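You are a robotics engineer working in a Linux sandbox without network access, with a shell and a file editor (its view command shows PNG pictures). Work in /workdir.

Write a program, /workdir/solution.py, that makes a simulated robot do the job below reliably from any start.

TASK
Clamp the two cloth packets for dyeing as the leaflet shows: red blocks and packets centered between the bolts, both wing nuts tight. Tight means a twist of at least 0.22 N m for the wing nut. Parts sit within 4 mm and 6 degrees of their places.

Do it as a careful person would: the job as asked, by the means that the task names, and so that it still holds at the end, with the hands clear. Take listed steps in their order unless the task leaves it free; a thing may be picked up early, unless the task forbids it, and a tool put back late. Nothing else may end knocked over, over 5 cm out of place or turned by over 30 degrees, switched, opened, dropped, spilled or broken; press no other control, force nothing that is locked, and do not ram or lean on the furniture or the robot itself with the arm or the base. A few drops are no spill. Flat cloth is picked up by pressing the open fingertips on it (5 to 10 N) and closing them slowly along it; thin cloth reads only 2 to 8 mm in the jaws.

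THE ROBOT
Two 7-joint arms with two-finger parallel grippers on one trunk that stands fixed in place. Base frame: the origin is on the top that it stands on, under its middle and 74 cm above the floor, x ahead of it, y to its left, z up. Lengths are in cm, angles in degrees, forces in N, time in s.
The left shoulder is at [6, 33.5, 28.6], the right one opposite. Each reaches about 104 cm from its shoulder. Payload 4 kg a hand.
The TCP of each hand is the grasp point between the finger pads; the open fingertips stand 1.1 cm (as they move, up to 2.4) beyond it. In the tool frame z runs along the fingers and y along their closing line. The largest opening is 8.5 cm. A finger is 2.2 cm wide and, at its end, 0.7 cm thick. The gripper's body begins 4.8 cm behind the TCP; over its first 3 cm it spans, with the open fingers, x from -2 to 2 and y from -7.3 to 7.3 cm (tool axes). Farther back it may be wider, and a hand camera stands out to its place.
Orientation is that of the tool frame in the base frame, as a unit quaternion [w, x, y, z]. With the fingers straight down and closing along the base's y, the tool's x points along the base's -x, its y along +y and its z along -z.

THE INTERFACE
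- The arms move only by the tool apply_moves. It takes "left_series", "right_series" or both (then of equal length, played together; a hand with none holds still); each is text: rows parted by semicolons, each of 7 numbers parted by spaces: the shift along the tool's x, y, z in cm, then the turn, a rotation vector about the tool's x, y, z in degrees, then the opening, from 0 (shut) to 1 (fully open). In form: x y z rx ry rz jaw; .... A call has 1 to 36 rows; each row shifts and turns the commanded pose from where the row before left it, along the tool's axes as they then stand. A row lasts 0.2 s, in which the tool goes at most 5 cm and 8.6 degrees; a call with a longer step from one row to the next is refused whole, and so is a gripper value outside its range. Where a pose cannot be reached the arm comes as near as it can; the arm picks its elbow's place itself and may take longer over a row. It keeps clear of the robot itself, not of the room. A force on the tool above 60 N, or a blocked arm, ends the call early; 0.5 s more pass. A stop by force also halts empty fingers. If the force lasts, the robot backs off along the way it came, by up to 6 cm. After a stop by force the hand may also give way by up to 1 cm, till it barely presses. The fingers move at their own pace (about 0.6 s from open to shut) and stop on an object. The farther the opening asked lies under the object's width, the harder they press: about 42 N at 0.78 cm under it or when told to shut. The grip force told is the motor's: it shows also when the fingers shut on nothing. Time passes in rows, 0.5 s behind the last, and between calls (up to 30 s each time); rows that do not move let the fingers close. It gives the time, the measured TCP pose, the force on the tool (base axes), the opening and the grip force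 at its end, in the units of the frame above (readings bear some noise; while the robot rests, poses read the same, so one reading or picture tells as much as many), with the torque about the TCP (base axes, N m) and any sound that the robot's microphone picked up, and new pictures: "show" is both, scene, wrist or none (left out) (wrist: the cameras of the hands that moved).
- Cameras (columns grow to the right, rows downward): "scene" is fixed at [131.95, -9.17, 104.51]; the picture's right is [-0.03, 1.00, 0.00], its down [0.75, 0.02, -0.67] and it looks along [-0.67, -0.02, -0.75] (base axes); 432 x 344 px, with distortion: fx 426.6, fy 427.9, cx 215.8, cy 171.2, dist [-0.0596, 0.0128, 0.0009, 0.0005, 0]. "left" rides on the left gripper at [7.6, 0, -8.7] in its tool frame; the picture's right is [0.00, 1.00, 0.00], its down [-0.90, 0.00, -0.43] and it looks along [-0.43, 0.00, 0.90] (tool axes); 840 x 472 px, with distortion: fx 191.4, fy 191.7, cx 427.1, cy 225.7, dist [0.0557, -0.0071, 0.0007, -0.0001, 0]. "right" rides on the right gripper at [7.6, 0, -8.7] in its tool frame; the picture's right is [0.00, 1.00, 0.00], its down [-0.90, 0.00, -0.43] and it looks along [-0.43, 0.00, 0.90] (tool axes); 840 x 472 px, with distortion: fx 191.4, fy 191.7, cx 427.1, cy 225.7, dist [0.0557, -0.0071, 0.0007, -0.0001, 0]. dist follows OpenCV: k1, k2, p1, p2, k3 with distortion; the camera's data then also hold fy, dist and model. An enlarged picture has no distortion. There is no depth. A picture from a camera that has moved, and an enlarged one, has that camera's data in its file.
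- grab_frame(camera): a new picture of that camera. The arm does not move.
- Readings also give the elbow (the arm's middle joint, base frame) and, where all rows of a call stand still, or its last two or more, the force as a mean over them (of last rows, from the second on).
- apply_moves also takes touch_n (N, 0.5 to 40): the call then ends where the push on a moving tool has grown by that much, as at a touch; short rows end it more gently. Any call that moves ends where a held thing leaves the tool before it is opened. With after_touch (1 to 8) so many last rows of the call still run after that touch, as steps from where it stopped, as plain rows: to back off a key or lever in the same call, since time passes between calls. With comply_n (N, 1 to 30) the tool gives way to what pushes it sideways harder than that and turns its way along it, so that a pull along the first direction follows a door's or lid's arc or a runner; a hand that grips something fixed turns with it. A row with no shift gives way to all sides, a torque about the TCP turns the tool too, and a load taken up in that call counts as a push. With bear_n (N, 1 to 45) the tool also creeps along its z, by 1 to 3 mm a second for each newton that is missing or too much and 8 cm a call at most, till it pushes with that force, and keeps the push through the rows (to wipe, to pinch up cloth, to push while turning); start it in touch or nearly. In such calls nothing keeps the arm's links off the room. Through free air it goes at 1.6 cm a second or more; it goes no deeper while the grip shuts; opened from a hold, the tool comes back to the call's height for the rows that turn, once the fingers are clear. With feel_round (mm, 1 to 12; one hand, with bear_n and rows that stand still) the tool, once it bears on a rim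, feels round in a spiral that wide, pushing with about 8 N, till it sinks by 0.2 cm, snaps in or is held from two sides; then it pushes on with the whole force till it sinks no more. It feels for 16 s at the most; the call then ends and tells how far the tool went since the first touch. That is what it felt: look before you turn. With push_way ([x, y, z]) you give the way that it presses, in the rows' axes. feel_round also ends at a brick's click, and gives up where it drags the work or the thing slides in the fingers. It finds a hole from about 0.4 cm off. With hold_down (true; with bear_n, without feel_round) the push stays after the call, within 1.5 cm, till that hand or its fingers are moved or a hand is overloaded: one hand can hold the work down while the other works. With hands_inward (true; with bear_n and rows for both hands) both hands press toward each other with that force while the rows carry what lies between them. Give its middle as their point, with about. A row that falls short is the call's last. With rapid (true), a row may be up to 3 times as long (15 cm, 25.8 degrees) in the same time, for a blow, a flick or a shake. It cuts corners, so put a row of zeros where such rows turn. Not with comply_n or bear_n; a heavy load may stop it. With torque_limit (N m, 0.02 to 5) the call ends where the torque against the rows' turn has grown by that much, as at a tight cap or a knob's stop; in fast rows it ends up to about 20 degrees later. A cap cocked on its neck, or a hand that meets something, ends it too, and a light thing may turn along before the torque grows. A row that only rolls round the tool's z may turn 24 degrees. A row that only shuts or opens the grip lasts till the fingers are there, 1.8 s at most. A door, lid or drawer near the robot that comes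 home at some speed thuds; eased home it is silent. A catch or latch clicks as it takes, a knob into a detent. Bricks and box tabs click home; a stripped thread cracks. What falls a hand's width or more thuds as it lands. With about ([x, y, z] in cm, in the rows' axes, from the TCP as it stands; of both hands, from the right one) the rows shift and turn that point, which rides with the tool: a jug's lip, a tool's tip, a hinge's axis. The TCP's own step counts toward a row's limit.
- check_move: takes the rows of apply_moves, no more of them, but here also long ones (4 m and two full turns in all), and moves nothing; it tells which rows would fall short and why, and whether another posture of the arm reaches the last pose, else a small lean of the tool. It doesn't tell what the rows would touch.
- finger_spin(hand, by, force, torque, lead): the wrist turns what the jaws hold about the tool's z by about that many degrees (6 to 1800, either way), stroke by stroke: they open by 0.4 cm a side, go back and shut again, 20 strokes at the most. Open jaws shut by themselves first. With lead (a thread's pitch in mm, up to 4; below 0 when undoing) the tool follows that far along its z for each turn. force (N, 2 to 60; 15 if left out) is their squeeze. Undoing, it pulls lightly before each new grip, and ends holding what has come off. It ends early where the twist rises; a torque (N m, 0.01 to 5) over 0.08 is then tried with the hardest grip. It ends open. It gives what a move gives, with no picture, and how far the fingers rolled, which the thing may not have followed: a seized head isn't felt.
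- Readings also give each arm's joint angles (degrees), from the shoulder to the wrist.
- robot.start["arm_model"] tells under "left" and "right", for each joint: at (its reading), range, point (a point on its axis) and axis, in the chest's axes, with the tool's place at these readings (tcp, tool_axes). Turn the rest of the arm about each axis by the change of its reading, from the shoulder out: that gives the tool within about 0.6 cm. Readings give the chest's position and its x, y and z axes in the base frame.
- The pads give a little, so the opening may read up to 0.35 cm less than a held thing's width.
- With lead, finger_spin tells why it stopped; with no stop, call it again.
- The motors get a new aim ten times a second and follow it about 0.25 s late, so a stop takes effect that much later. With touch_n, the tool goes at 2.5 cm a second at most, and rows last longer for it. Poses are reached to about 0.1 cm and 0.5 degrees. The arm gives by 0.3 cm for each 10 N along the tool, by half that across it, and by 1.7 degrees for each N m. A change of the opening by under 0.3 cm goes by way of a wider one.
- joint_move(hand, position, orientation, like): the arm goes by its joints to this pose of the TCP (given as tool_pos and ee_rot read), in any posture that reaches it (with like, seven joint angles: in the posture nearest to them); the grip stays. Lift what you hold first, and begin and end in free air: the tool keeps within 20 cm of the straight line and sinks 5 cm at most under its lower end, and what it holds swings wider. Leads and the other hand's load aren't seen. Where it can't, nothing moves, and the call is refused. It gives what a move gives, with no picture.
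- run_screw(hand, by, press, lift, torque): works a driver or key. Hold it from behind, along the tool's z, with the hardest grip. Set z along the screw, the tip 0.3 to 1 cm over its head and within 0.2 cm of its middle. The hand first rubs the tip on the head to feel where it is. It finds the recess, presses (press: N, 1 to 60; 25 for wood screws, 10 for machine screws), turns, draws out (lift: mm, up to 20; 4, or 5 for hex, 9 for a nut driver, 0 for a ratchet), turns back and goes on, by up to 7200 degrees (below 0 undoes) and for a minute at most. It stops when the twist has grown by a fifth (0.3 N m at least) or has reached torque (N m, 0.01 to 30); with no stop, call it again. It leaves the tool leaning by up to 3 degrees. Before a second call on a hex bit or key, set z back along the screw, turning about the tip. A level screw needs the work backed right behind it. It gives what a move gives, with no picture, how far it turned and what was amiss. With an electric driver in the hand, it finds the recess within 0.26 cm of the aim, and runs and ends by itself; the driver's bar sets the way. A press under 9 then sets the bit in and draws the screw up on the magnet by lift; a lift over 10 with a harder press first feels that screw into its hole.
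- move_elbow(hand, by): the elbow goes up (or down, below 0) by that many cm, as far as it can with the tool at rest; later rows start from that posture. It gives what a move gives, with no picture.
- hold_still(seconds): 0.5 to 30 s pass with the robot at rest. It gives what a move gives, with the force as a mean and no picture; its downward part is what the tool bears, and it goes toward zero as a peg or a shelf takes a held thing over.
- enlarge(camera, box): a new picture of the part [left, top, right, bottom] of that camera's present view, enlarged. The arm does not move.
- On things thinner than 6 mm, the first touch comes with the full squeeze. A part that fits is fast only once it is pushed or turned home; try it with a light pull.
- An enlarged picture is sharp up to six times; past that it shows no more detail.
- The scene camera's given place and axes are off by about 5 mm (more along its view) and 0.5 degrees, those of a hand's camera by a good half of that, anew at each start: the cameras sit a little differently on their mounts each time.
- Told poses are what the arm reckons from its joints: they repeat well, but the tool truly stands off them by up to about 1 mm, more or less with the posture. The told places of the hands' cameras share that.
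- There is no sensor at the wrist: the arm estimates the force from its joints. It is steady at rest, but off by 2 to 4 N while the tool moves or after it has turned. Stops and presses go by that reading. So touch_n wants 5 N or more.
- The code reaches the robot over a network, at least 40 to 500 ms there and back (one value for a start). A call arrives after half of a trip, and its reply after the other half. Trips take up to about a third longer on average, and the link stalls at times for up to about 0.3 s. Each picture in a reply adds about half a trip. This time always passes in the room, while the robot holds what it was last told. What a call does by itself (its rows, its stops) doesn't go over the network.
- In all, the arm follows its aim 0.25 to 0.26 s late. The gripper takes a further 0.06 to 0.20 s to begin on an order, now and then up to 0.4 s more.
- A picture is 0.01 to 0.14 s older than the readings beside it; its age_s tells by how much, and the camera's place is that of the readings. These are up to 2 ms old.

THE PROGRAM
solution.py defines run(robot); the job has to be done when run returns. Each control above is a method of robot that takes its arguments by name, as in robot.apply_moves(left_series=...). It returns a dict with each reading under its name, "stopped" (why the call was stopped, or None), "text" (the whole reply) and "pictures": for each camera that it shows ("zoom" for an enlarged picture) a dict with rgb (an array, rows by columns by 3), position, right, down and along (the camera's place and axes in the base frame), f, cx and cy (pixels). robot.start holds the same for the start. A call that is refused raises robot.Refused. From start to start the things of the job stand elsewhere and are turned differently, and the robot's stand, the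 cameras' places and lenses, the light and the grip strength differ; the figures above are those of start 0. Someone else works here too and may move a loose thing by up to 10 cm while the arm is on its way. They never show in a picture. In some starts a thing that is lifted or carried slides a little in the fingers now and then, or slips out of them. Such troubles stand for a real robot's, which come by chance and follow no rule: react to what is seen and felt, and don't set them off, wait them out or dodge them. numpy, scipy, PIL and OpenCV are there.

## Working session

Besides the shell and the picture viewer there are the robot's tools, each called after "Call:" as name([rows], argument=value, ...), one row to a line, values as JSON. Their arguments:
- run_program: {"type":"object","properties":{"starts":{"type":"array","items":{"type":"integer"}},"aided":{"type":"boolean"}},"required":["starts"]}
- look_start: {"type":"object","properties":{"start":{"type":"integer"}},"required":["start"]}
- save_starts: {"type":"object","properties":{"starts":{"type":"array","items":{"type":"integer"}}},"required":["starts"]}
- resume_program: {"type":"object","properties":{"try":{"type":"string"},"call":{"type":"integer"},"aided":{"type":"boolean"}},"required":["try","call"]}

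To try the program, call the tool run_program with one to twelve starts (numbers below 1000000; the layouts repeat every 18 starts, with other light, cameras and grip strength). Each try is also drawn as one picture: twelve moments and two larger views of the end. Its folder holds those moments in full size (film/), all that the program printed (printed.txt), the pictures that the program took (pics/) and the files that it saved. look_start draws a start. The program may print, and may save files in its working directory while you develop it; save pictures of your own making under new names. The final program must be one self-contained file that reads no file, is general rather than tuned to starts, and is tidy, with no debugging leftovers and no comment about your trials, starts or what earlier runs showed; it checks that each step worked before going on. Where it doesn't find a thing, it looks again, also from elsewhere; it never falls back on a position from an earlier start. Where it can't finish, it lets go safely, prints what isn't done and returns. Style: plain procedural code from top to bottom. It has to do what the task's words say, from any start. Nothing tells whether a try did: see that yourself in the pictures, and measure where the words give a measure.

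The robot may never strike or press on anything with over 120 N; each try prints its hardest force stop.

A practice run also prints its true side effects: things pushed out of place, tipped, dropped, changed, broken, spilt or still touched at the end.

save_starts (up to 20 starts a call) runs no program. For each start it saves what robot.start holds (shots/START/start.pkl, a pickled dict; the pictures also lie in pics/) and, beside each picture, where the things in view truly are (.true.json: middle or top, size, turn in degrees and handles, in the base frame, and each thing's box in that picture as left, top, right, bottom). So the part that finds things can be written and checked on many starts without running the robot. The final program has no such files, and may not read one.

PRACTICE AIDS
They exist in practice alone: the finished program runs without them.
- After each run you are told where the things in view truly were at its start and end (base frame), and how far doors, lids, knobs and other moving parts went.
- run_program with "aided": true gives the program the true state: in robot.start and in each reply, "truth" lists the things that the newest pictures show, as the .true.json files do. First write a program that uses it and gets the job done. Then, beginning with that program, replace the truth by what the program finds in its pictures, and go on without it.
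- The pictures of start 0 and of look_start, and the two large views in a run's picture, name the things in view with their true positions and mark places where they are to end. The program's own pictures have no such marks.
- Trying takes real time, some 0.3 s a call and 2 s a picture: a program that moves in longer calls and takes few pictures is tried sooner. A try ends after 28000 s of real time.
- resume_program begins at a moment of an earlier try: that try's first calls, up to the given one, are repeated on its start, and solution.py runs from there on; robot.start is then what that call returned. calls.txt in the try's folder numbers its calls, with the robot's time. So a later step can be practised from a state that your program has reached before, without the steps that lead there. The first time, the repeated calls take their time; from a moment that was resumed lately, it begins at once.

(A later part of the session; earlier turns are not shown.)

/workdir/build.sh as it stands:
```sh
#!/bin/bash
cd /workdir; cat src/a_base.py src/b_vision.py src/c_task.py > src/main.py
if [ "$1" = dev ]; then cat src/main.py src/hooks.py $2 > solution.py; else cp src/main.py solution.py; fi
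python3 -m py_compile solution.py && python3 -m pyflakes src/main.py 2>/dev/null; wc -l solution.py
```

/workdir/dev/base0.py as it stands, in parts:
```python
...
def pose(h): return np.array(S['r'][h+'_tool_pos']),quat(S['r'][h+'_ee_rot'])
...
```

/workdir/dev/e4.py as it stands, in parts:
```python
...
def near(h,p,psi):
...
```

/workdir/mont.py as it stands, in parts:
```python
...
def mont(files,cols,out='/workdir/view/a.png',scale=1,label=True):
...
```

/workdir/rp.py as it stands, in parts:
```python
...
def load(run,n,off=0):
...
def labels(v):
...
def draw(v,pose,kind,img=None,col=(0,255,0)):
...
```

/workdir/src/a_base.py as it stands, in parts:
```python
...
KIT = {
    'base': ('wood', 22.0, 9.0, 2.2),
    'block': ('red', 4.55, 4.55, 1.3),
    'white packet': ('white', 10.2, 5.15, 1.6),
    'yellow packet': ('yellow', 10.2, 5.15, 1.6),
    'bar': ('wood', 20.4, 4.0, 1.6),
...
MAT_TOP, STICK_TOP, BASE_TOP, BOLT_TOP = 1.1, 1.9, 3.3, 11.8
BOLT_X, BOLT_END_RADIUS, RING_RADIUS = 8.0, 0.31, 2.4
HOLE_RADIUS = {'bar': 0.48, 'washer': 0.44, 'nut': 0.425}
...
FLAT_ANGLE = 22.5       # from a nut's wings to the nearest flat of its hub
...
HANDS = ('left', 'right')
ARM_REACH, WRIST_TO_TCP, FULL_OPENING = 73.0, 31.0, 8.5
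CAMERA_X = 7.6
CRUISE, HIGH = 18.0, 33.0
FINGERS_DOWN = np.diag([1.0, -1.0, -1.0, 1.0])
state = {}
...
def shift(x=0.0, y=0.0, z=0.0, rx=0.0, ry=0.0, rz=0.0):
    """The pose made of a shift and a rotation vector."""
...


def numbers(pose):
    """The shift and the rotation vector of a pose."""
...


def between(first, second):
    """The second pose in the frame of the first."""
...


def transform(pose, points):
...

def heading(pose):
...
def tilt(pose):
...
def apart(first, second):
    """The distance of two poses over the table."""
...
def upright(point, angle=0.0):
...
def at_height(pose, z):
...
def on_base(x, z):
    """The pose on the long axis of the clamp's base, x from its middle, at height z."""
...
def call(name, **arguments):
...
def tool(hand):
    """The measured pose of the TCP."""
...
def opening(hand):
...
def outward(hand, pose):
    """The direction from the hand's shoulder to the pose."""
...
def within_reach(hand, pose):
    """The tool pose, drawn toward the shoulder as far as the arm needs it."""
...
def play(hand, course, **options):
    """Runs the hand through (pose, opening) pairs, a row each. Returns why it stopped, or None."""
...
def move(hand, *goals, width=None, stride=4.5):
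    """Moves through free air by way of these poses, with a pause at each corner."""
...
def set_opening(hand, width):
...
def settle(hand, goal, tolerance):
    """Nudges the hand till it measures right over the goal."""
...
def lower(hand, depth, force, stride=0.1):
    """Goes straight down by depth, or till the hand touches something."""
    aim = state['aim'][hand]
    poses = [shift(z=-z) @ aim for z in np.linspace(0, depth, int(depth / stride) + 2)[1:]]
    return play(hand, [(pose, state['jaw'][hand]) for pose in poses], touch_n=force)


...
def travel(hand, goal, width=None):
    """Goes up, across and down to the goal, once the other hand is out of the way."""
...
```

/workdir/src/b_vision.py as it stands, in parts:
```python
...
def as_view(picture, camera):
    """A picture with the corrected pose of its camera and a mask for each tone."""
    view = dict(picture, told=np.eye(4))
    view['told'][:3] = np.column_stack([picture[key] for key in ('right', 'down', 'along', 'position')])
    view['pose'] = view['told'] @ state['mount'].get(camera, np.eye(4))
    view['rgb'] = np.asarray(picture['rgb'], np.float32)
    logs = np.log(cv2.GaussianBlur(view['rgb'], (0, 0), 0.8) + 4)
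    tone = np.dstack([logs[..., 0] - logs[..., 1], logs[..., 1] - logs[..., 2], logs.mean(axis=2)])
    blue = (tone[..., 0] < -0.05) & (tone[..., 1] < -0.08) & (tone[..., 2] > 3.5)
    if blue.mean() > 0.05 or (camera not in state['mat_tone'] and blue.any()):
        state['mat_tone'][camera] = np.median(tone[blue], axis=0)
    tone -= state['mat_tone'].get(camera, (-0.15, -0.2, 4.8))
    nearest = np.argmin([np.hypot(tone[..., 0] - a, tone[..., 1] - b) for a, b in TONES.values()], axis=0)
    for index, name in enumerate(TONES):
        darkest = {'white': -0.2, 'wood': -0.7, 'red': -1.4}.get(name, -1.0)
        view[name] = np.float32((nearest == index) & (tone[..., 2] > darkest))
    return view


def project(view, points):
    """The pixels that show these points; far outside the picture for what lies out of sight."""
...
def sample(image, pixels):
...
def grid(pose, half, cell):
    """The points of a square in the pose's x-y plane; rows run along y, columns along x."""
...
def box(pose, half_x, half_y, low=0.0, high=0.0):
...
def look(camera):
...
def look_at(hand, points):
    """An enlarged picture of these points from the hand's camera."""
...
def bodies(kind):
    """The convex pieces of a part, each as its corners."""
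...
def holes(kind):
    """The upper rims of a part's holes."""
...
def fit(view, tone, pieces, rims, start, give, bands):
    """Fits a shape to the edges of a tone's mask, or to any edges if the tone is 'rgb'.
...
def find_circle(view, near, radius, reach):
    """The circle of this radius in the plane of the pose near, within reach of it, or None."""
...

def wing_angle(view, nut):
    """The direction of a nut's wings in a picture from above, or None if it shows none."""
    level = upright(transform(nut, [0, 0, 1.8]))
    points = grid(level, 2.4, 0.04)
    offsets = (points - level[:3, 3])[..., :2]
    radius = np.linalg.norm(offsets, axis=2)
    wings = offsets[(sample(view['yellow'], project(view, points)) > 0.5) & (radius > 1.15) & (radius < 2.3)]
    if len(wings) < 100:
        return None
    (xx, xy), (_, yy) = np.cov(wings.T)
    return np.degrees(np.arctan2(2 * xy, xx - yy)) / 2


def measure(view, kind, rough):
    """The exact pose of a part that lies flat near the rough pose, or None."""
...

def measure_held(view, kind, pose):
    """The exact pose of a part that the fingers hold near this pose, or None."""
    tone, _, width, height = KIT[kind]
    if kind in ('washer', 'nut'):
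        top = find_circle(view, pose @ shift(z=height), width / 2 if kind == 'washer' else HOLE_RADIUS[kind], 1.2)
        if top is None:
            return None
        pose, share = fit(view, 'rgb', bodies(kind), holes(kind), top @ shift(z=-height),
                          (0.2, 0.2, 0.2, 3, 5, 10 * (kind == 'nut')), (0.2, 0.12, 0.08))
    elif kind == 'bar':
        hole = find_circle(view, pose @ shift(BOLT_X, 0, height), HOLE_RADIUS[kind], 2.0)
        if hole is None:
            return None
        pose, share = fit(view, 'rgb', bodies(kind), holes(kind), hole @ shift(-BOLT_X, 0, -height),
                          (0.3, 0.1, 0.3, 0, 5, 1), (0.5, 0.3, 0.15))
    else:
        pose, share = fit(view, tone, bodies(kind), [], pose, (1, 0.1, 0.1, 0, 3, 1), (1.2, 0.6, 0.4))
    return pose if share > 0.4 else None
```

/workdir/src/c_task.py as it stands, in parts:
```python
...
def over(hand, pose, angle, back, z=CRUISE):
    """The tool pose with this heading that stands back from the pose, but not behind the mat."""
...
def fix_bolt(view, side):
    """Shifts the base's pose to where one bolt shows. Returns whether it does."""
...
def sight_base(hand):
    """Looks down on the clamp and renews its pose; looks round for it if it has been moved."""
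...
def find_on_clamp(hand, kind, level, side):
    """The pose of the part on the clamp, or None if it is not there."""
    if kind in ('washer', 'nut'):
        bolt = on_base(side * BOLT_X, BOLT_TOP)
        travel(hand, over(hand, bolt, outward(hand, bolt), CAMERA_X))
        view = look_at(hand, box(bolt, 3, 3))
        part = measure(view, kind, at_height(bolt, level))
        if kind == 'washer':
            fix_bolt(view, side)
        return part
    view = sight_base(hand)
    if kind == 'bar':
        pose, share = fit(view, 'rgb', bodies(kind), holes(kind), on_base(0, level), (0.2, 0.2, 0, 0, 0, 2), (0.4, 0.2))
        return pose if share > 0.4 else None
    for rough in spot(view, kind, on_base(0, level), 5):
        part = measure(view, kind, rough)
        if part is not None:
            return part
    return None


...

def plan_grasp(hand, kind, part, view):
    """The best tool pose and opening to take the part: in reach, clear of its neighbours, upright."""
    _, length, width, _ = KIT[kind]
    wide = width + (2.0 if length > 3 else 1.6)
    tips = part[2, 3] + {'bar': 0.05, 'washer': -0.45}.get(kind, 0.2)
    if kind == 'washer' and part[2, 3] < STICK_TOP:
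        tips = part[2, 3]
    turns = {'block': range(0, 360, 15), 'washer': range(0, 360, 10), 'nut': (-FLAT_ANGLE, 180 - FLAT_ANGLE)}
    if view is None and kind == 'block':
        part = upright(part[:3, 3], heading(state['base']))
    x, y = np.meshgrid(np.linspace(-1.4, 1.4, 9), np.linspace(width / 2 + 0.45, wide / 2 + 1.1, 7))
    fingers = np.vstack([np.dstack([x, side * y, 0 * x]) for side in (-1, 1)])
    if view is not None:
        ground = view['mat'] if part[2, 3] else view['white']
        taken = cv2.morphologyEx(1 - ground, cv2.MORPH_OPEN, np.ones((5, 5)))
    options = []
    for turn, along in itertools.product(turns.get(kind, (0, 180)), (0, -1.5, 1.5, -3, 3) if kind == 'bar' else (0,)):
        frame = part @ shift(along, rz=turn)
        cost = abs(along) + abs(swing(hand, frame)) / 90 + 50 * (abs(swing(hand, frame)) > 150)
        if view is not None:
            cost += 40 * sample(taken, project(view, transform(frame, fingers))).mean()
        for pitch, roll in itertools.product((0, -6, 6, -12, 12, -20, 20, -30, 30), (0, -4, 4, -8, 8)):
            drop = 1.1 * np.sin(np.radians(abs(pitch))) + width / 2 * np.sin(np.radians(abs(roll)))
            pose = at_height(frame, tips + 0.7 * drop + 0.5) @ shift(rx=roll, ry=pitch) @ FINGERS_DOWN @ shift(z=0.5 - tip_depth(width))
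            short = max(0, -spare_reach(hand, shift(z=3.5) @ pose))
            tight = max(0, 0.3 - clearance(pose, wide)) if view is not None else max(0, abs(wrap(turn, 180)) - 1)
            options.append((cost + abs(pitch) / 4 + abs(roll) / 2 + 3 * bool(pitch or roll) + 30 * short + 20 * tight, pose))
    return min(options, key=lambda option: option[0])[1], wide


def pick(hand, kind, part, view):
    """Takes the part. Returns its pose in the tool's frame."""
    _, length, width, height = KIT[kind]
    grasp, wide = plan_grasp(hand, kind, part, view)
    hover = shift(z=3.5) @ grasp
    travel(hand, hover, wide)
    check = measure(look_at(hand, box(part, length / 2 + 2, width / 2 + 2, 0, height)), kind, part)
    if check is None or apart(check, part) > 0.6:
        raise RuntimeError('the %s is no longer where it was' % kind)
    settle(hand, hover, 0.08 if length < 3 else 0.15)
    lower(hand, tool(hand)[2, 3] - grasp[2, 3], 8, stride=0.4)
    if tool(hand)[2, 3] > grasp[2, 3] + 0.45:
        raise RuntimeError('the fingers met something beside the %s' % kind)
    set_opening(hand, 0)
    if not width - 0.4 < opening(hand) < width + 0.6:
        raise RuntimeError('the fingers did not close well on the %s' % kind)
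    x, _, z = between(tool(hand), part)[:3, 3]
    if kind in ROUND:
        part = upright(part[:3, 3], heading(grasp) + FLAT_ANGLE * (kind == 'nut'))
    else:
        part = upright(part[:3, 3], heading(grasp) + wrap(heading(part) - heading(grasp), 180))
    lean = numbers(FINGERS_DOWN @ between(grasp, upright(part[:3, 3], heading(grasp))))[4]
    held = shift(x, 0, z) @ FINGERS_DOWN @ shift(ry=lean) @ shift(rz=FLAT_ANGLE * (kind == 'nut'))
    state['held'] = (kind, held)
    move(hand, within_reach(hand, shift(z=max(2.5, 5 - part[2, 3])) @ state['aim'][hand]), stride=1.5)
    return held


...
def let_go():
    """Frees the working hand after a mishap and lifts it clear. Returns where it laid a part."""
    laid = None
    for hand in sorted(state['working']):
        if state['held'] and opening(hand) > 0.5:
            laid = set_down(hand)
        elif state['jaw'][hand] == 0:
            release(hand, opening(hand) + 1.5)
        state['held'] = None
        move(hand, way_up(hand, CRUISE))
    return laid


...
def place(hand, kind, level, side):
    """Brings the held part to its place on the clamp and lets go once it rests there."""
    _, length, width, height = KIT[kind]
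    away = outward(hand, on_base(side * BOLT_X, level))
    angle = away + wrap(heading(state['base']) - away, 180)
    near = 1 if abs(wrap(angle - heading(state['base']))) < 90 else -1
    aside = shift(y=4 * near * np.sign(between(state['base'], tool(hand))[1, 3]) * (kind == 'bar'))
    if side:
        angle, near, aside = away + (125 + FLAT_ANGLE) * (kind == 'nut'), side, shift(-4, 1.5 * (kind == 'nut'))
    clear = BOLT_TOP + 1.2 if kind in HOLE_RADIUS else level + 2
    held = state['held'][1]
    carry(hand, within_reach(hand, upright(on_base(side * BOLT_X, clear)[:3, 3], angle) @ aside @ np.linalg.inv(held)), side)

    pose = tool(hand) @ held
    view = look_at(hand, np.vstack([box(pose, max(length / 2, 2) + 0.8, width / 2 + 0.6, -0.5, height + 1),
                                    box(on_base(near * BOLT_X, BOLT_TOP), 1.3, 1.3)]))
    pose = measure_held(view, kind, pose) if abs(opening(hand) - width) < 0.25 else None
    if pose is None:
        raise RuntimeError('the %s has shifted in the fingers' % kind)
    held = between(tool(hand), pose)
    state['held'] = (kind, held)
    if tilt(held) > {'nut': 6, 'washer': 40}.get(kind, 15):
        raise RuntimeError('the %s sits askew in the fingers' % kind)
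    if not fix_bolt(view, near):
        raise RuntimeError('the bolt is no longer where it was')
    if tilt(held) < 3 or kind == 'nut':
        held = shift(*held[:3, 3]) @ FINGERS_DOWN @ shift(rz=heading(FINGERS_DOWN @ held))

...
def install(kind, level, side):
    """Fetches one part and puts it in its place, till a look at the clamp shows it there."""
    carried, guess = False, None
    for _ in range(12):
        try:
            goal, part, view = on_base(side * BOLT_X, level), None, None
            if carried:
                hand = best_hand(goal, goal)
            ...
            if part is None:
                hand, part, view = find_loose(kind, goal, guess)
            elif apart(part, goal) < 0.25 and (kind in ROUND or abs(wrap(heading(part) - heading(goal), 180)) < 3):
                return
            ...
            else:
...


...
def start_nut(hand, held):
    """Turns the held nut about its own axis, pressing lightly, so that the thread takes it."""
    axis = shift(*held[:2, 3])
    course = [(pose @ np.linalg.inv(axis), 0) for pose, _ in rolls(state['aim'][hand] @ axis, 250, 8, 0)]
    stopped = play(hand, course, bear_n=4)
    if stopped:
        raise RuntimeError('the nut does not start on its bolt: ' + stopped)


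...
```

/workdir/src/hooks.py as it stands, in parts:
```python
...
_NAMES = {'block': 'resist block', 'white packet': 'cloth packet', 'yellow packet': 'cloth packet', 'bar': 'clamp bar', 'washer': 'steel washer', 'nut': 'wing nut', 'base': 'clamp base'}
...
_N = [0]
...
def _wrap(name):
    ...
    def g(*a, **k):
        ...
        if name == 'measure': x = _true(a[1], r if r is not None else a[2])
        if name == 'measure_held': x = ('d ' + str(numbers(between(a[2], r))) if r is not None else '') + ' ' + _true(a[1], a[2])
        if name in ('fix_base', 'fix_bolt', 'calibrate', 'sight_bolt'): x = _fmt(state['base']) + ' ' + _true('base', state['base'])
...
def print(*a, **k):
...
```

```bash
cd /workdir; python3 - <<'E'
import re
def sub(f,a,b):
    s=open(f).read();assert s.count(a)==1,(f,a,s.count(a));open(f,'w').write(s.replace(a,b))
sub('src/a_base.py',"CAMERA_X = 7.6\n","CAMERA_X, CAMERA_Z = 7.6, -8.7\n")
sub('src/b_vision.py',"""    view['pose'] = view['told'] @ state['mount']""","""    if camera in HANDS:
        view['told'][:3, 3] = transform(tool(camera), [CAMERA_X, 0, CAMERA_Z])
    view['pose'] = view['told'] @ state['mount']""")
E
cat > ed.py <<'E'
def sub(f,a,b):
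    f='/workdir/src/'+{'a':'a_base.py','b':'b_vision.py','c':'c_task.py','h':'hooks.py'}[f]
    s=open(f).read();assert s.count(a)==1,(f,a,s.count(a));open(f,'w').write(s.replace(a,b))
def fn(f,name,new):
    import re
    f='/workdir/src/'+{'a':'a_base.py','b':'b_vision.py','c':'c_task.py','h':'hooks.py'}[f]
    s=open(f).read();m=re.search(r'^def %s\(.*?(?=^\n\n(?:def |# -)|\Z)'%name,s,re.S|re.M);assert m,name
    new=new.strip('\n')
    open(f,'w').write(s[:m.start()]+(new+'\n' if new else '')+s[m.end()+(0 if new else 2):])
E
cat > mkexp.py <<'E'
"""mkexp.py RUN CALL exp.py : solution.py that resumes with the state recorded at or before CALL"""
import sys,pickle,glob,base64,os
run,n,f=sys.argv[1],int(sys.argv[2]),sys.argv[3]
d=glob.glob(f'/workdir/runs/{run}*')[0];R=[r for r in pickle.load(open(d+'/rec.pkl','rb')) if r['n']<=n]
st=pickle.loads(R[-1]['st'])
s0=pickle.load(open('/workdir/shots/0/start.pkl','rb'))
import numpy as np
st['wrist_way']={h:-np.sign(np.dot(s0['arm_model'][h]['axis'][6],s0['arm_model'][h]['tool_axes'][2])) for h in ('left','right')}
os.system('/workdir/build.sh dev >/dev/null')
open('/workdir/solution.py','a').write(f'''
import base64
_ST=_pk.loads(base64.b64decode({base64.b64encode(pickle.dumps(st))!r}))
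def resume(robot, hand):
    state.clear(); state.update(_ST)
    state.update(robot=robot, now=dict(robot.start), working={{hand}}, aim={{}}, jaw={{}}, lens={{}}, held=None)
    _N[0]={n}
    call('hold_still', seconds=0.5)
    for h in HANDS:
        v=look(h); state['lens'][h]=dict(v, in_tool=between(tool(h), v['told']))
        state['aim'][h], state['jaw'][h] = tool(h), opening(h)
def truth(kind, near):
    T=[t for t in state['now']['truth'] if t['name']==_NAMES[kind]]
    return min(T, key=lambda t: np.linalg.norm(np.array(t['centre'])-near[:3,3]))
'''+open(f).read()+'''
_run0 = experiment
''')
E
mkdir -p dev; cat > dev/e1.py <<'E'
def experiment(robot):
    h='right'; resume(robot,h)
    p=upright([60.6,-0.2,1.1])
    for close,bear,wide in (2.1,5,3.2),(1.9,5,3.2),(2.2,3,3.2),(1.7,8,3.2),(2.05,0,3.2),(0,8,3.2),(2.1,10,3.2):
        look(h); t=truth('washer',p); p=upright([*t['centre'][:2],1.1],30)
        hover=shift(z=3.4)@p@FINGERS_DOWN
        move(h,hover,width=wide); settle(h,hover,0.08)
        lower(h,1.6,5,stride=0.1); z0=tool(h)[2,3]
        play(h,[(state['aim'][h],close)]*4,**({'bear_n':bear} if bear else {}))
        z1,w1,g1=tool(h)[2,3],opening(h),state['now'][h+'_gripper_force']
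        s=play(h,[(shift(z=z)@state['aim'][h],close) for z in (0.3,1,2)])
        look_at(h,box(tool(h),2,2,0,3)); t=truth('washer',p)
        print(close,bear,'z0 %.2f z1 %.2f w %.2f g %.0f'%(z0,z1,w1,g1),opening(h),t['centre'],t['tilt'],(s or '')[:40])
        if t['centre'][2]>2:
            set_opening(h,0); look_at(h,box(tool(h),2,2,0,3)); t=truth('washer',p); print('  shut',opening(h),t['centre'],t['tilt'])
            lower(h,2.4,5,stride=0.2)
        set_opening(h,3.4); move(h,shift(z=2)@state['aim'][h])
E
python3 mkexp.py 017_start0 142 dev/e1.py; sed -n 138,145p runs/017_start0/calls.txt | cut -c1-150
```

```text
138 256.1 s apply_moves
139 256.2 s enlarge
140 258.6 s apply_moves
141 258.7 s enlarge
142 259.7 s apply_moves
143 262.1 s apply_moves
144 263.6 s apply_moves
145 265.2 s apply_moves
```

Call:
resume_program(try="017_start0", call=142, aided=true)

```text
start 0: the program ran to its end; ended at 346 s after 60 calls; force stops 0; side effects: none; picture: runs/018_start0/film.png
truly, at the start (base frame, cm): resist block middle [38.5, -23.0, 1.8], turned 45.0 degrees; cloth packet middle [23.7, -13.8, 1.9], turned 48.0 degrees; cloth packet middle [30.5, -20.9, 1.9], turned -136.0 degrees; resist block middle [32.9, -29.4, 1.8], turned 45.0 degrees; clamp bar middle [57.4, -10.9, 1.9], turned 46.0 degrees; steel washer middle [66.1, 4.6, 2.0], turned 45.0 degrees; steel washer middle [60.5, 10.2, 2.0], turned 45.0 degrees; wing nut middle [71.8, 10.2, 2.2], turned 65.0 degrees; wing nut middle [66.1, 14.5, 2.2], turned -179.0 degrees; clamp leaflet middle [24.6, 17.9, 13.3], turned 42.0 degrees; clamp base middle [43.5, -1.1, 6.4], turned 45.0 degrees; project board middle [46.3, -3.9, 1.0], turned 45.0 degrees
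truly, at the end (base frame, cm): resist block middle [41.7, -3.0, 3.9], turned 90.0 degrees; cloth packet middle [41.6, -3.0, 5.4], turned 46.0 degrees; cloth packet middle [41.8, -3.0, 7.0], turned -134.0 degrees; resist block middle [41.7, -2.9, 8.4], turned 75.0 degrees; clamp bar middle [41.7, -2.9, 9.9], turned 47.0 degrees; steel washer middle [64.2, 3.2, 2.0], turned 46.0 degrees; steel washer middle [60.7, -0.2, 1.2], turned 53.0 degrees; wing nut middle [69.7, 9.0, 2.2], turned 66.0 degrees; wing nut middle [64.0, 13.1, 2.2], turned -178.0 degrees; project board middle [44.6, -5.7, 1.0], turned 46.0 degrees; clamp base middle [41.7, -3.0, 6.4], turned 46.0 degrees; clamp leaflet middle [24.6, 17.9, 13.3], turned 42.0 degrees; yarn cake middle [47.7, 72.5, 3.0], turned 18.0 degrees
270 2.1 5 z0 3.45 z1 3.66 w 2.12 g 0 2.08 [60.6, -0.2, 1.2] 0 
284 1.9 5 z0 3.45 z1 3.71 w 1.93 g 0 1.93 [60.6, -0.2, 1.2] 0 
295 2.2 3 z0 3.43 z1 3.55 w 2.20 g 1 2.2 [60.6, -0.1, 1.2] 0 
311 1.7 8 z0 3.45 z1 3.70 w 1.72 g 0 1.72 [60.7, -0.2, 1.2] 0 
322 2.05 0 z0 3.46 z1 3.64 w 2.08 g 0 2.08 [60.7, -0.2, 1.2] 0 
333 0 8 z0 3.43 z1 3.70 w 0.00 g 32 0.0 [60.7, -0.2, 1.2] 0 stopped in row 3 (right hand): the held 
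344 2.1 10 z0 3.45 z1 3.61 w 2.16 g 2 2.12 [60.7, -0.2, 1.2] 0
```

```bash
cd /workdir; cat > dev/e1.py <<'E'
def experiment(robot):
    h='right'; resume(robot,h)
    p=upright([60.6,-0.2,1.1])
    for close,bear,up,pitch in (2.1,0,0.10,0),(0,0,0.08,0),(2.1,0,0.04,0),(2.0,25,0,0),(0,35,0,0),(2.0,0,0.05,8):
        look(h); t=truth('washer',p); p=upright([*t['centre'][:2],1.1],30)
        hover=shift(z=3.4)@p@FINGERS_DOWN
        if pitch: hover=shift(z=1.1)@p@shift(-0.8)@shift(ry=pitch)@shift(z=2.4)@FINGERS_DOWN
        move(h,hover,width=2.85); settle(h,hover,0.08)
        lower(h,1.6,5,stride=0.1); z0=tool(h)[2,3]
        if up: move(h,shift(z=0.3)@state['aim'][h]); g=at_height(state['aim'][h],z0+up); move(h,g); move(h,shift(z=z0+up-tool(h)[2,3])@g)
        if bear: play(h,[(state['aim'][h],2.85)]*4,bear_n=bear,hold_down=True)
        za=tool(h)[2,3]
        play(h,[(state['aim'][h],close)]*4,**({'bear_n':bear} if bear else {}))
        z1,w1,g1=tool(h)[2,3],opening(h),state['now'][h+'_gripper_force']
        look_at(h,box(tool(h),2,2,1,3))
        s=play(h,[(shift(z=z)@state['aim'][h],close) for z in (0.3,1,2,2.5)])
        look(h); t=truth('washer',p)
        print(close,bear,up,'z0 %.2f za %.2f z1 %.2f w %.2f g %.0f'%(z0,za,z1,w1,g1),opening(h),t['centre'],t['tilt'],(s or '')[:40])
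        if t['centre'][2]>2:
            set_opening(h,0); look(h); t=truth('washer',p); print('  shut',opening(h),t['centre'],t['tilt'])
            lower(h,2.9,5,stride=0.2)
        set_opening(h,3.4); move(h,shift(z=2)@state['aim'][h])
E
python3 mkexp.py 017_start0 142 dev/e1.py
```

```text
(no output)
```

Call:
resume_program(try="017_start0", call=142, aided=true)

```text
start 0: the program ran to its end; ended at 346 s after 75 calls; force stops 1, the hardest at 60 N; side effects: none; picture: runs/019_start0/film.png
truly, at the start (base frame, cm): resist block middle [38.5, -23.0, 1.8], turned 45.0 degrees; cloth packet middle [23.7, -13.8, 1.9], turned 48.0 degrees; cloth packet middle [30.5, -20.9, 1.9], turned -136.0 degrees; resist block middle [32.9, -29.4, 1.8], turned 45.0 degrees; clamp bar middle [57.4, -10.9, 1.9], turned 46.0 degrees; steel washer middle [66.1, 4.6, 2.0], turned 45.0 degrees; steel washer middle [60.5, 10.2, 2.0], turned 45.0 degrees; wing nut middle [71.8, 10.2, 2.2], turned 65.0 degrees; wing nut middle [66.1, 14.5, 2.2], turned -179.0 degrees; clamp leaflet middle [24.6, 17.9, 13.3], turned 42.0 degrees; clamp base middle [43.5, -1.1, 6.4], turned 45.0 degrees; project board middle [46.3, -3.9, 1.0], turned 45.0 degrees
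truly, at the end (base frame, cm): resist block middle [41.7, -3.0, 3.9], turned 90.0 degrees; cloth packet middle [41.6, -3.0, 5.4], turned 46.0 degrees; cloth packet middle [41.8, -3.0, 7.0], turned -134.0 degrees; resist block middle [41.7, -2.9, 8.4], turned 75.0 degrees; clamp bar middle [41.7, -2.9, 9.9], turned 47.0 degrees; steel washer middle [64.2, 3.2, 2.0], turned 46.0 degrees; steel washer middle [60.7, -0.2, 1.2], turned 51.0 degrees; wing nut middle [69.7, 9.0, 2.2], turned 66.0 degrees; wing nut middle [64.0, 13.1, 2.2], turned -178.0 degrees; project board middle [44.6, -5.7, 1.0], turned 46.0 degrees; clamp base middle [41.7, -3.0, 6.4], turned 46.0 degrees; clamp leaflet middle [24.6, 17.9, 13.3], turned 42.0 degrees; yarn cake middle [47.7, 72.5, 3.0], turned 18.0 degrees
272 2.1 0 0.1 z0 3.46 za 3.58 z1 3.68 w 2.12 g 0 2.08 [60.6, -0.2, 1.2] 0 
286 0 0 0.08 z0 3.47 za 3.54 z1 3.69 w 0.00 g 32 0.0 [60.6, -0.2, 1.2] 0 stopped in row 4 (right hand): the held 
299 2.1 0 0.04 z0 3.45 za 3.52 z1 3.68 w 2.08 g 0 2.08 [60.6, -0.2, 1.2] 0 
312 2.0 25 0 z0 3.47 za 3.45 z1 3.67 w 1.93 g 3 2.12 [60.7, -0.2, 1.2] 0 stopped in row 4 (right hand): the held 
324 0 35 0 z0 3.48 za 3.45 z1 3.71 w 0.00 g 34 0.0 [60.8, -0.2, 1.2] 0 stopped in row 3 (right hand): the held 
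338 2.0 0 0.05 z0 3.59 za 3.65 z1 3.64 w 2.24 g 8 2.24 [60.7, -0.3, 3.7] 1 
340   shut 2.2 [60.7, -0.3, 3.7] 1
```

```bash
cd /workdir; python3 mont.py 3 0.55 $(ls runs/019_start0/pics/*zoom*.png | tail -6)
```

```text
(no output)
```

View /workdir/view/a.png

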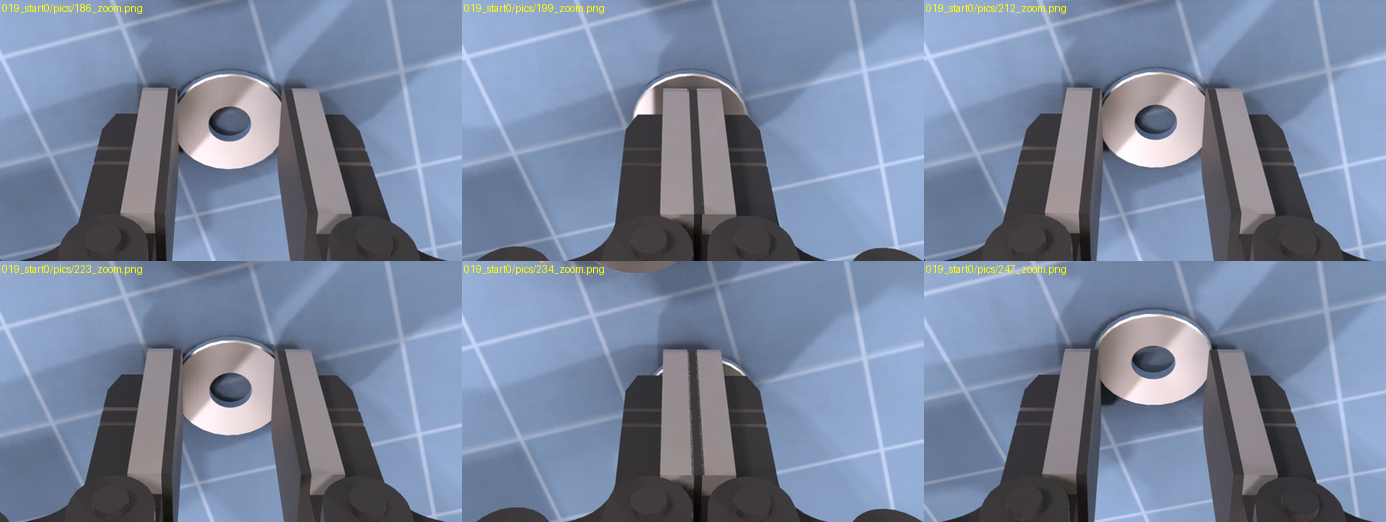

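```bash
cd /workdir; cat > dev/e1.py <<'E'
def experiment(robot):
    h='right'; resume(robot,h)
    p=upright([60.6,-0.2,1.1]); k=0
    for pitch,off,up,close in [(8,.8,.05,2.0),(8,.8,0,2.0),(8,.8,0,0),(15,.8,0,2.0),(15,.8,0,0),(15,.6,0,2.0),(25,.8,0,2.0),(25,.8,0,0),(-15,-.8,0,2.0),(4,.5,0,2.0),(8,.8,0,2.1),(8,.4,0,2.0),(15,.9,0,2.1),(15,.8,0.05,2.0)]:
        look(h); t=truth('washer',p); k+=1; p=upright([*t['centre'][:2],1.1],20+7*(k%4))
        hover=shift(z=1.1)@p@shift(-off)@shift(ry=pitch)@shift(z=2.4)@FINGERS_DOWN
        move(h,hover,width=2.85); settle(h,hover,0.08)
        lower(h,1.6,5,stride=0.1); z0=tool(h)[2,3]
        if up: move(h,shift(z=0.3)@state['aim'][h]); g=at_height(state['aim'][h],z0+up); move(h,g); move(h,shift(z=z0+up-tool(h)[2,3])@g)
        za=tool(h)[2,3]
        play(h,[(state['aim'][h],close)]*3)
        z1,w1,g1=tool(h)[2,3],opening(h),state['now'][h+'_gripper_force']
        s=play(h,[(shift(z=z)@state['aim'][h],close) for z in (0.3,1,2,2.5)])
        look(h); t=truth('washer',p)
        print(pitch,off,up,close,'z0 %.2f za %.2f z1 %.2f w %.2f g %.0f'%(z0,za,z1,w1,g1),opening(h),t['centre'][2],t['tilt'],t['yaw'],(s or '')[:10])
        if t['centre'][2]>2:
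            lower(h,2.9,5,stride=0.2)
        set_opening(h,3.4); move(h,shift(z=2)@state['aim'][h])
E
python3 mkexp.py 017_start0 142 dev/e1.py
```

```text
(no output)
```

Call:
resume_program(try="017_start0", call=142, aided=true)

```text
start 0: the program ran to its end; ended at 451 s after 144 calls; force stops 0; side effects: none; picture: runs/020_start0/film.png
truly, at the start (base frame, cm): resist block middle [38.5, -23.0, 1.8], turned 45.0 degrees; cloth packet middle [23.7, -13.8, 1.9], turned 48.0 degrees; cloth packet middle [30.5, -20.9, 1.9], turned -136.0 degrees; resist block middle [32.9, -29.4, 1.8], turned 45.0 degrees; clamp bar middle [57.4, -10.9, 1.9], turned 46.0 degrees; steel washer middle [66.1, 4.6, 2.0], turned 45.0 degrees; steel washer middle [60.5, 10.2, 2.0], turned 45.0 degrees; wing nut middle [71.8, 10.2, 2.2], turned 65.0 degrees; wing nut middle [66.1, 14.5, 2.2], turned -179.0 degrees; clamp leaflet middle [24.6, 17.9, 13.3], turned 42.0 degrees; clamp base middle [43.5, -1.1, 6.4], turned 45.0 degrees; project board middle [46.3, -3.9, 1.0], turned 45.0 degrees
truly, at the end (base frame, cm): resist block middle [41.7, -3.0, 3.9], turned 90.0 degrees; cloth packet middle [41.6, -3.0, 5.4], turned 46.0 degrees; cloth packet middle [41.8, -3.0, 7.0], turned -134.0 degrees; resist block middle [41.7, -2.9, 8.4], turned 75.0 degrees; clamp bar middle [41.7, -2.9, 9.9], turned 47.0 degrees; steel washer middle [64.2, 3.2, 2.0], turned 46.0 degrees; steel washer middle [60.1, 0.2, 1.2], turned 58.0 degrees; wing nut middle [69.7, 9.0, 2.2], turned 66.0 degrees; wing nut middle [64.0, 13.1, 2.2], turned -178.0 degrees; project board middle [44.6, -5.7, 1.0], turned 46.0 degrees; clamp base middle [41.7, -3.0, 6.4],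 turned 46.0 degrees; clamp leaflet middle [24.6, 17.9, 13.3], turned 42.0 degrees; yarn cake middle [47.7, 72.5, 3.0], turned 18.0 degrees
272 8 0.8 0.05 2.0 z0 3.59 za 3.67 z1 3.71 w 2.20 g 6 2.2 3.7 1 54.0 
287 8 0.8 0 2.0 z0 3.61 za 3.61 z1 3.66 w 2.20 g 9 2.2 3.7 0 54.0 
301 8 0.8 0 0 z0 3.60 za 3.60 z1 3.79 w 0.00 g 32 0.0 1.2 0 60.0 stopped in
316 15 0.8 0 2.0 z0 3.67 za 3.67 z1 3.85 w 2.00 g 1 2.0 1.2 0 61.0 
326 15 0.8 0 0 z0 3.66 za 3.66 z1 3.85 w 0.00 g 32 0.0 1.2 0 58.0 stopped in
337 15 0.6 0 2.0 z0 3.65 za 3.65 z1 3.70 w 2.20 g 6 2.2 3.7 0 58.0 
356 25 0.8 0 2.0 z0 3.70 za 3.70 z1 3.74 w 2.20 g 8 2.2 3.6 1 58.0 
374 25 0.8 0 0 z0 3.70 za 3.70 z1 3.89 w 0.00 g 32 0.0 1.2 0 59.0 stopped in
385 -15 -0.8 0 2.0 z0 3.66 za 3.66 z1 3.89 w 2.00 g 0 2.0 1.2 0 58.0 
398 4 0.5 0 2.0 z0 3.55 za 3.55 z1 3.75 w 2.00 g 0 2.0 1.2 0 59.0 
408 8 0.8 0 2.1 z0 3.60 za 3.60 z1 3.64 w 2.24 g 4 2.24 3.7 0 60.0 
423 8 0.4 0 2.0 z0 3.59 za 3.59 z1 3.76 w 2.00 g 0 2.0 1.2 0 59.0 
432 15 0.9 0 2.1 z0 3.67 za 3.67 z1 3.76 w 2.20 g 3 2.08 1.2 0 57.0 stopped in
444 15 0.8 0.05 2.0 z0 3.66 za 3.74 z1 3.74 w 2.20 g 6 2.2 3.7 0 58.0
```

```bash
cd /workdir; cat > t12.py <<'E'
from rp import *
import re
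ims=[]
for run in ('017_start4','017_start9','017_start5'):
    for l in open(f'runs/{run}/log.txt'):
        m=re.search(r'measure_held \(view(\d+) (washer|nut)',l)
        if m:
            v=load(run,int(m[1]));k=m[2];h=v['cam']
            T=tool(h);held=state['held'][1];pose=T@held
            if k=='washer':
                top=pose@shift(z=0.2)
                for r in 1.2,0.44:
                    c=find_circle(v,top,r,1.0 if r>1 else .3);print(run,k,r,None if c is None else numbers(between(top,c))[:3])
            else:
                for dx in (-0.3,0,0.3,0.6):
                    p,s=fit(v,'yellow',bodies(k),[],pose@shift(dx),(0.3,0.3,0,0,0,3),(0.3,0.2,0.12));print(run,k,dx,numbers(between(T,p)@FINGERS_DOWN)-numbers(held@FINGERS_DOWN),'%.2f'%s)
                p,s=fit(v,'yellow',bodies(k),[],pose,(0.3,0.3,0.3,0,5,3),(0.3,0.2,0.12));print(run,k,'free',numbers(between(T,p)@FINGERS_DOWN)-numbers(held@FINGERS_DOWN),'%.2f'%s)
                ims+=[draw(v,p,k)[200:460,330:560],labels(v)[200:460,330:560]]
mont.mont(ims,4,scale=1.5)
E
python3 t12.py
```

```text
017_start4 washer 1.2 [-0.07 -0.03  0.  ]
017_start4 washer 0.44 [-0.1  -0.01  0.  ]
017_start9 washer 1.2 [0.02 0.   0.  ]
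017_start9 washer 0.44 [0.02 0.   0.  ]
017_start5 washer 1.2 [-0.21 -0.02  0.  ]
017_start5 washer 0.44 [-0.23 -0.02  0.  ]
017_start5 washer 1.2 [-0.16 -0.03  0.  ]
017_start5 washer 0.44 [-0.19 -0.03  0.  ]
017_start5 nut -0.3 [-0.32  0.04 -0.   -0.    0.   -0.7 ] 0.59
017_start5 nut 0 [-0.32  0.04 -0.   -0.    0.   -0.66] 0.57
017_start5 nut 0.3 [ 0.49 -0.21 -0.   -0.    0.    4.42] 0.19
017_start5 nut 0.6 [ 0.74 -0.18 -0.    0.    0.    6.21] 0.24
017_start5 nut free [-0.38  0.04  0.09 -0.03 -0.14 -0.74] 0.60
017_start5 nut -0.3 [-0.07  0.05 -0.    0.   -0.   -0.66] 0.51
017_start5 nut 0 [-0.07  0.05 -0.    0.   -0.   -0.61] 0.50
017_start5 nut 0.3 [-0.07 -0.04 -0.   -0.   -0.    3.26] 0.39
017_start5 nut 0.6 [ 0.51 -0.2  -0.   -0.   -0.    3.11] 0.21
017_start5 nut free [-0.37  0.02  0.45  0.    0.01 -1.04] 0.68
```

View /workdir/view/a.png

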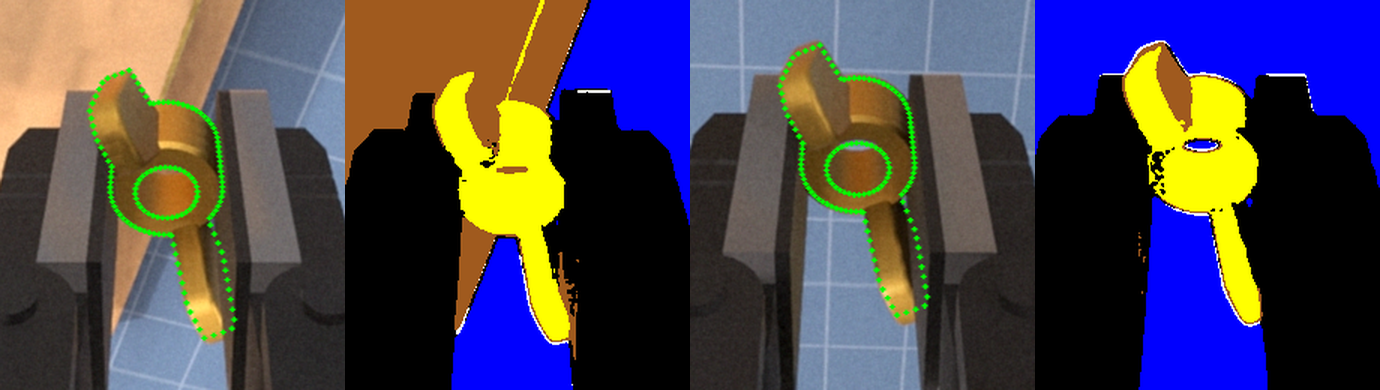

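```bash
cd /workdir; python3 - <<'E'
from ed import *
fn('b','wing_angle','''
def wing_angle(view, nut):
    """The direction of a nut's wings in a picture from above, or None unless both show."""
    level = upright(transform(nut, [0, 0, 1.8]))
    points = grid(level, 2.4, 0.04)
    offsets = (points - level[:3, 3])[..., :2]
    radius = np.linalg.norm(offsets, axis=2)
    wings = offsets[(sample(view['yellow'], project(view, points)) > 0.5) & (radius > 1.15) & (radius < 2.1)]
    if len(wings) < 100 or np.linalg.norm(wings.mean(axis=0)) > 0.9:
        return None
    (xx, xy), (_, yy) = np.cov(wings.T)
    return np.degrees(np.arctan2(2 * xy, xx - yy)) / 2
''')
fn('b','measure_held','''
def measure_held(view, kind, pose):
    """The exact pose of a part that the fingers took at this pose, or None if it is far from it."""
    tone, _, width, height = KIT[kind]
    if kind == 'washer':
        middle = pose @ shift(z=height)
        seen = find_circle(view, middle, width / 2, 1.0)
        if seen is None:
            return None
        # Its size tells the distance poorly. If it shows far off, it has slid down along the fingers.
        eye, point = between(middle, view['pose'])[:3, 3], between(middle, seen)[:3, 3]
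        ray = point - eye
        slid = eye - ray * (eye[:2] @ ray[:2]) / (ray[:2] @ ray[:2])
        return pose @ shift(*slid if slid[2] < -0.3 else 0.7 * point)
    if kind == 'nut':
        fits = [fit(view, tone, bodies(kind), [], pose @ shift(x), (0.3, 0.2, 0, 0, 0, 1), (0.3, 0.2, 0.12))
                for x in (0, -0.3, 0.3, 0.6)]
        rough, _ = max(fits, key=lambda found: found[1])
        seen, share = fit(view, 'rgb', bodies(kind), holes(kind), rough, (0.1, 0.1, 0, 0, 3, 3), (0.15, 0.1))
        return seen if share > 0.4 and apart(seen, pose) < 0.3 else None
    if kind == 'bar':
        hole = find_circle(view, pose @ shift(BOLT_X, 0, height), HOLE_RADIUS[kind], 2.0)
        if hole is None:
            return None
        pose, share = fit(view, 'rgb', bodies(kind), holes(kind), hole @ shift(-BOLT_X, 0, -height),
                          (0.3, 0.1, 0.3, 0, 5, 1), (0.5, 0.3, 0.15))
    else:
        pose, share = fit(view, tone, bodies(kind), [], pose, (1, 0.1, 0.1, 0, 3, 1), (1.2, 0.6, 0.4))
    return pose if share > 0.4 else None
''')
sub('c',"""    if kind in ('washer', 'nut'):
        bolt = on_base(side * BOLT_X, BOLT_TOP)
        travel(hand, over(hand, bolt, outward(hand, bolt), CAMERA_X))
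        view = look_at(hand, box(bolt, 3, 3))
        part = measure(view, kind, at_height(bolt, level))
        if kind == 'washer':
            fix_bolt(view, side)
        return part
""","""    if side:
        for _ in range(2):
            bolt = on_base(side * BOLT_X, BOLT_TOP)
            travel(hand, over(hand, bolt, outward(hand, bolt), CAMERA_X))
            view = look_at(hand, box(bolt, 3, 3))
            part = measure(view, kind, at_height(bolt, level))
            if part is not None:
                return part
            sight_base(hand)
            if apart(bolt, on_base(side * BOLT_X, 0)) < 0.5:
                break
        return None
""")
sub('c',"""            elif apart(part, goal) < 0.25 and (kind""","""            elif apart(part, goal) < (0.7 if side else 0.25) and (kind""")
sub('c',"""    wide = width + (2.0 if length > 3 else 1.6)
    tips = part[2, 3] + {'bar': 0.05, 'washer': -0.45}.get(kind, 0.2)
    if kind == 'washer' and part[2, 3] < STICK_TOP:
        tips = part[2, 3]
    turns = {'block': range(0, 360, 15), 'washer': range(0, 360, 10), 'nut': (-FLAT_ANGLE, 180 - FLAT_ANGLE)}
    if view is None and kind == 'block':
        part = upright(part[:3, 3], heading(state['base']))
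""","""    wide = width + (2.0 if length > 3 else 1.6)
    tips = part[2, 3] + {'bar': 0.05, 'washer': -0.6}.get(kind, 0.2)
    turns = {'block': range(0, 360, 15), 'nut': (-FLAT_ANGLE, 180 - FLAT_ANGLE)}.get(kind, (0, 180))
    alongs = (0, -1.5, 1.5, -3, 3) if kind == 'bar' else (0,)
    leans = list(itertools.product((0, -6, 6, -12, 12, -20, 20, -30, 30), (0, -4, 4, -8, 8)))
    if lies_flat(kind, part):
        # Level fingertips ride over a washer that lies flat; the corners of leaning ones catch it.
        wide, tips, turns, alongs, leans = width + 0.6, part[2, 3] + 0.3, range(0, 360, 15), (-0.85,), [(8, 0)]
    elif kind == 'washer':
        part = upright(part[:3, 3], heading(state['mat']) + 90)
    elif kind == 'block' and view is None:
        part = upright(part[:3, 3], heading(state['base']))
""")
sub('c',"""    for turn, along in itertools.product(turns.get(kind, (0, 180)), (0, -1.5, 1.5, -3, 3) if kind == 'bar' else (0,)):
        frame = part @ shift(along, rz=turn)
""","""    for turn, along in itertools.product(turns, alongs):
        frame = part @ shift(rz=turn) @ shift(along)
""")
sub('c',"""        for pitch, roll in itertools.product((0, -6, 6, -12, 12, -20, 20, -30, 30), (0, -4, 4, -8, 8)):
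""","""        for pitch, roll in leans:
""")
sub('c',"""def plan_grasp(""","""def lies_flat(kind, part):
    return kind == 'washer' and abs(part[2, 3] - STICK_TOP) > 0.1


def plan_grasp(""")
sub('c',"""    set_opening(hand, 0)
    if not width - 0.4 < opening(hand) < width + 0.6:
""","""    if lies_flat(kind, part):
        lower(hand, 0.9, 5)
    set_opening(hand, width - 0.38 if lies_flat(kind, part) else 0)
    if not width - 0.26 < opening(hand) < width + 0.6:
""")
sub('c',"""    state['held'] = (kind, held)
    move(hand, within_reach(hand, shift(z=max(2.5, 5 - part[2, 3])) @ state['aim'][hand]), stride=1.5)
    return held""","""    if lower(hand, -0.9, 10, stride=0.4):
        raise RuntimeError('the %s does not come free' % kind)
    state['held'] = (kind, held)
    move(hand, within_reach(hand, shift(z=max(1.6, 4 - part[2, 3])) @ state['aim'][hand]), stride=1.5)
    return held""")
sub('a',"int(depth / stride) + 2","int(abs(depth) / stride) + 2")
sub('a','''"""Goes straight down by depth, or till the hand touches something."""''','''"""Goes straight down by depth (below 0: up), or till the hand meets this force."""''')
sub('c',"""        elif state['jaw'][hand] == 0:
""","""        elif state['jaw'][hand] < 2.2:
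""")
sub('c',"""    axis = shift(*held[:2, 3])
""","""    axis, height = shift(*held[:2, 3]), tool(hand)[2, 3]
""")
sub('c',"""    stopped = play(hand, course, bear_n=4)
    if stopped:
        raise RuntimeError('the nut does not start on its bolt: ' + stopped)""","""    if play(hand, course, bear_n=4) or tool(hand)[2, 3] < height - 0.5:
        raise RuntimeError('the nut does not start on its bolt')""")
sub('h',"""        if name == 'measure_held': x = ('d '""","""        if name == 'measure_held': x = 'cm' + ('d '""")
E
./build.sh dev; grep -n "askew" -B3 -A6 src/c_task.py | sed -n 1,60p
```

```text
1224 solution.py
416-    held = between(tool(hand), pose)
417-    state['held'] = (kind, held)
418-    if tilt(held) > {'nut': 6, 'washer': 40}.get(kind, 15):
419:        raise RuntimeError('the %s sits askew in the fingers' % kind)
420-    if not fix_bolt(view, near):
421-        raise RuntimeError('the bolt is no longer where it was')
422-    if tilt(held) < 3 or kind == 'nut':
423-        held = shift(*held[:3, 3]) @ FINGERS_DOWN @ shift(rz=heading(FINGERS_DOWN @ held))
424-
425-    target = upright(on_base(side * BOLT_X, clear - 0.6)[:3, 3], angle) @ np.linalg.inv(held)
--
450-            if kind == 'bar':
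451-                sight_base(hand)
452-            held = pick(hand, kind, part, view)
453:            askew = (tilt(held) > 2 and kind != 'washer') or opening(hand) > KIT[kind][2] + 0.2
454:            if askew or spare_reach(hand, at_height(goal, CRUISE) @ FINGERS_DOWN) < 0:
455-                guess = set_down(hand)
456-            else:
457-                carried, guess = True, None
458-                place(hand, kind, level, side)
459-        except (RuntimeError, state['robot'].Refused) as trouble:
460-            print('Trying again:', trouble)
```

```bash
cd /workdir; python3 - <<'E'
from ed import *
sub('c',"(-0.85,), [(8, 0)]","(-0.75,), [(8, 0)]")
sub('c',"abs(opening(hand) - width) < 0.25","abs(opening(hand) - width) < 0.3")
sub('c',"if tilt(held) < 3 or kind == 'nut':","if tilt(held) < 3 or side:")
E
./build.sh dev
```

```text
1224 solution.py
```

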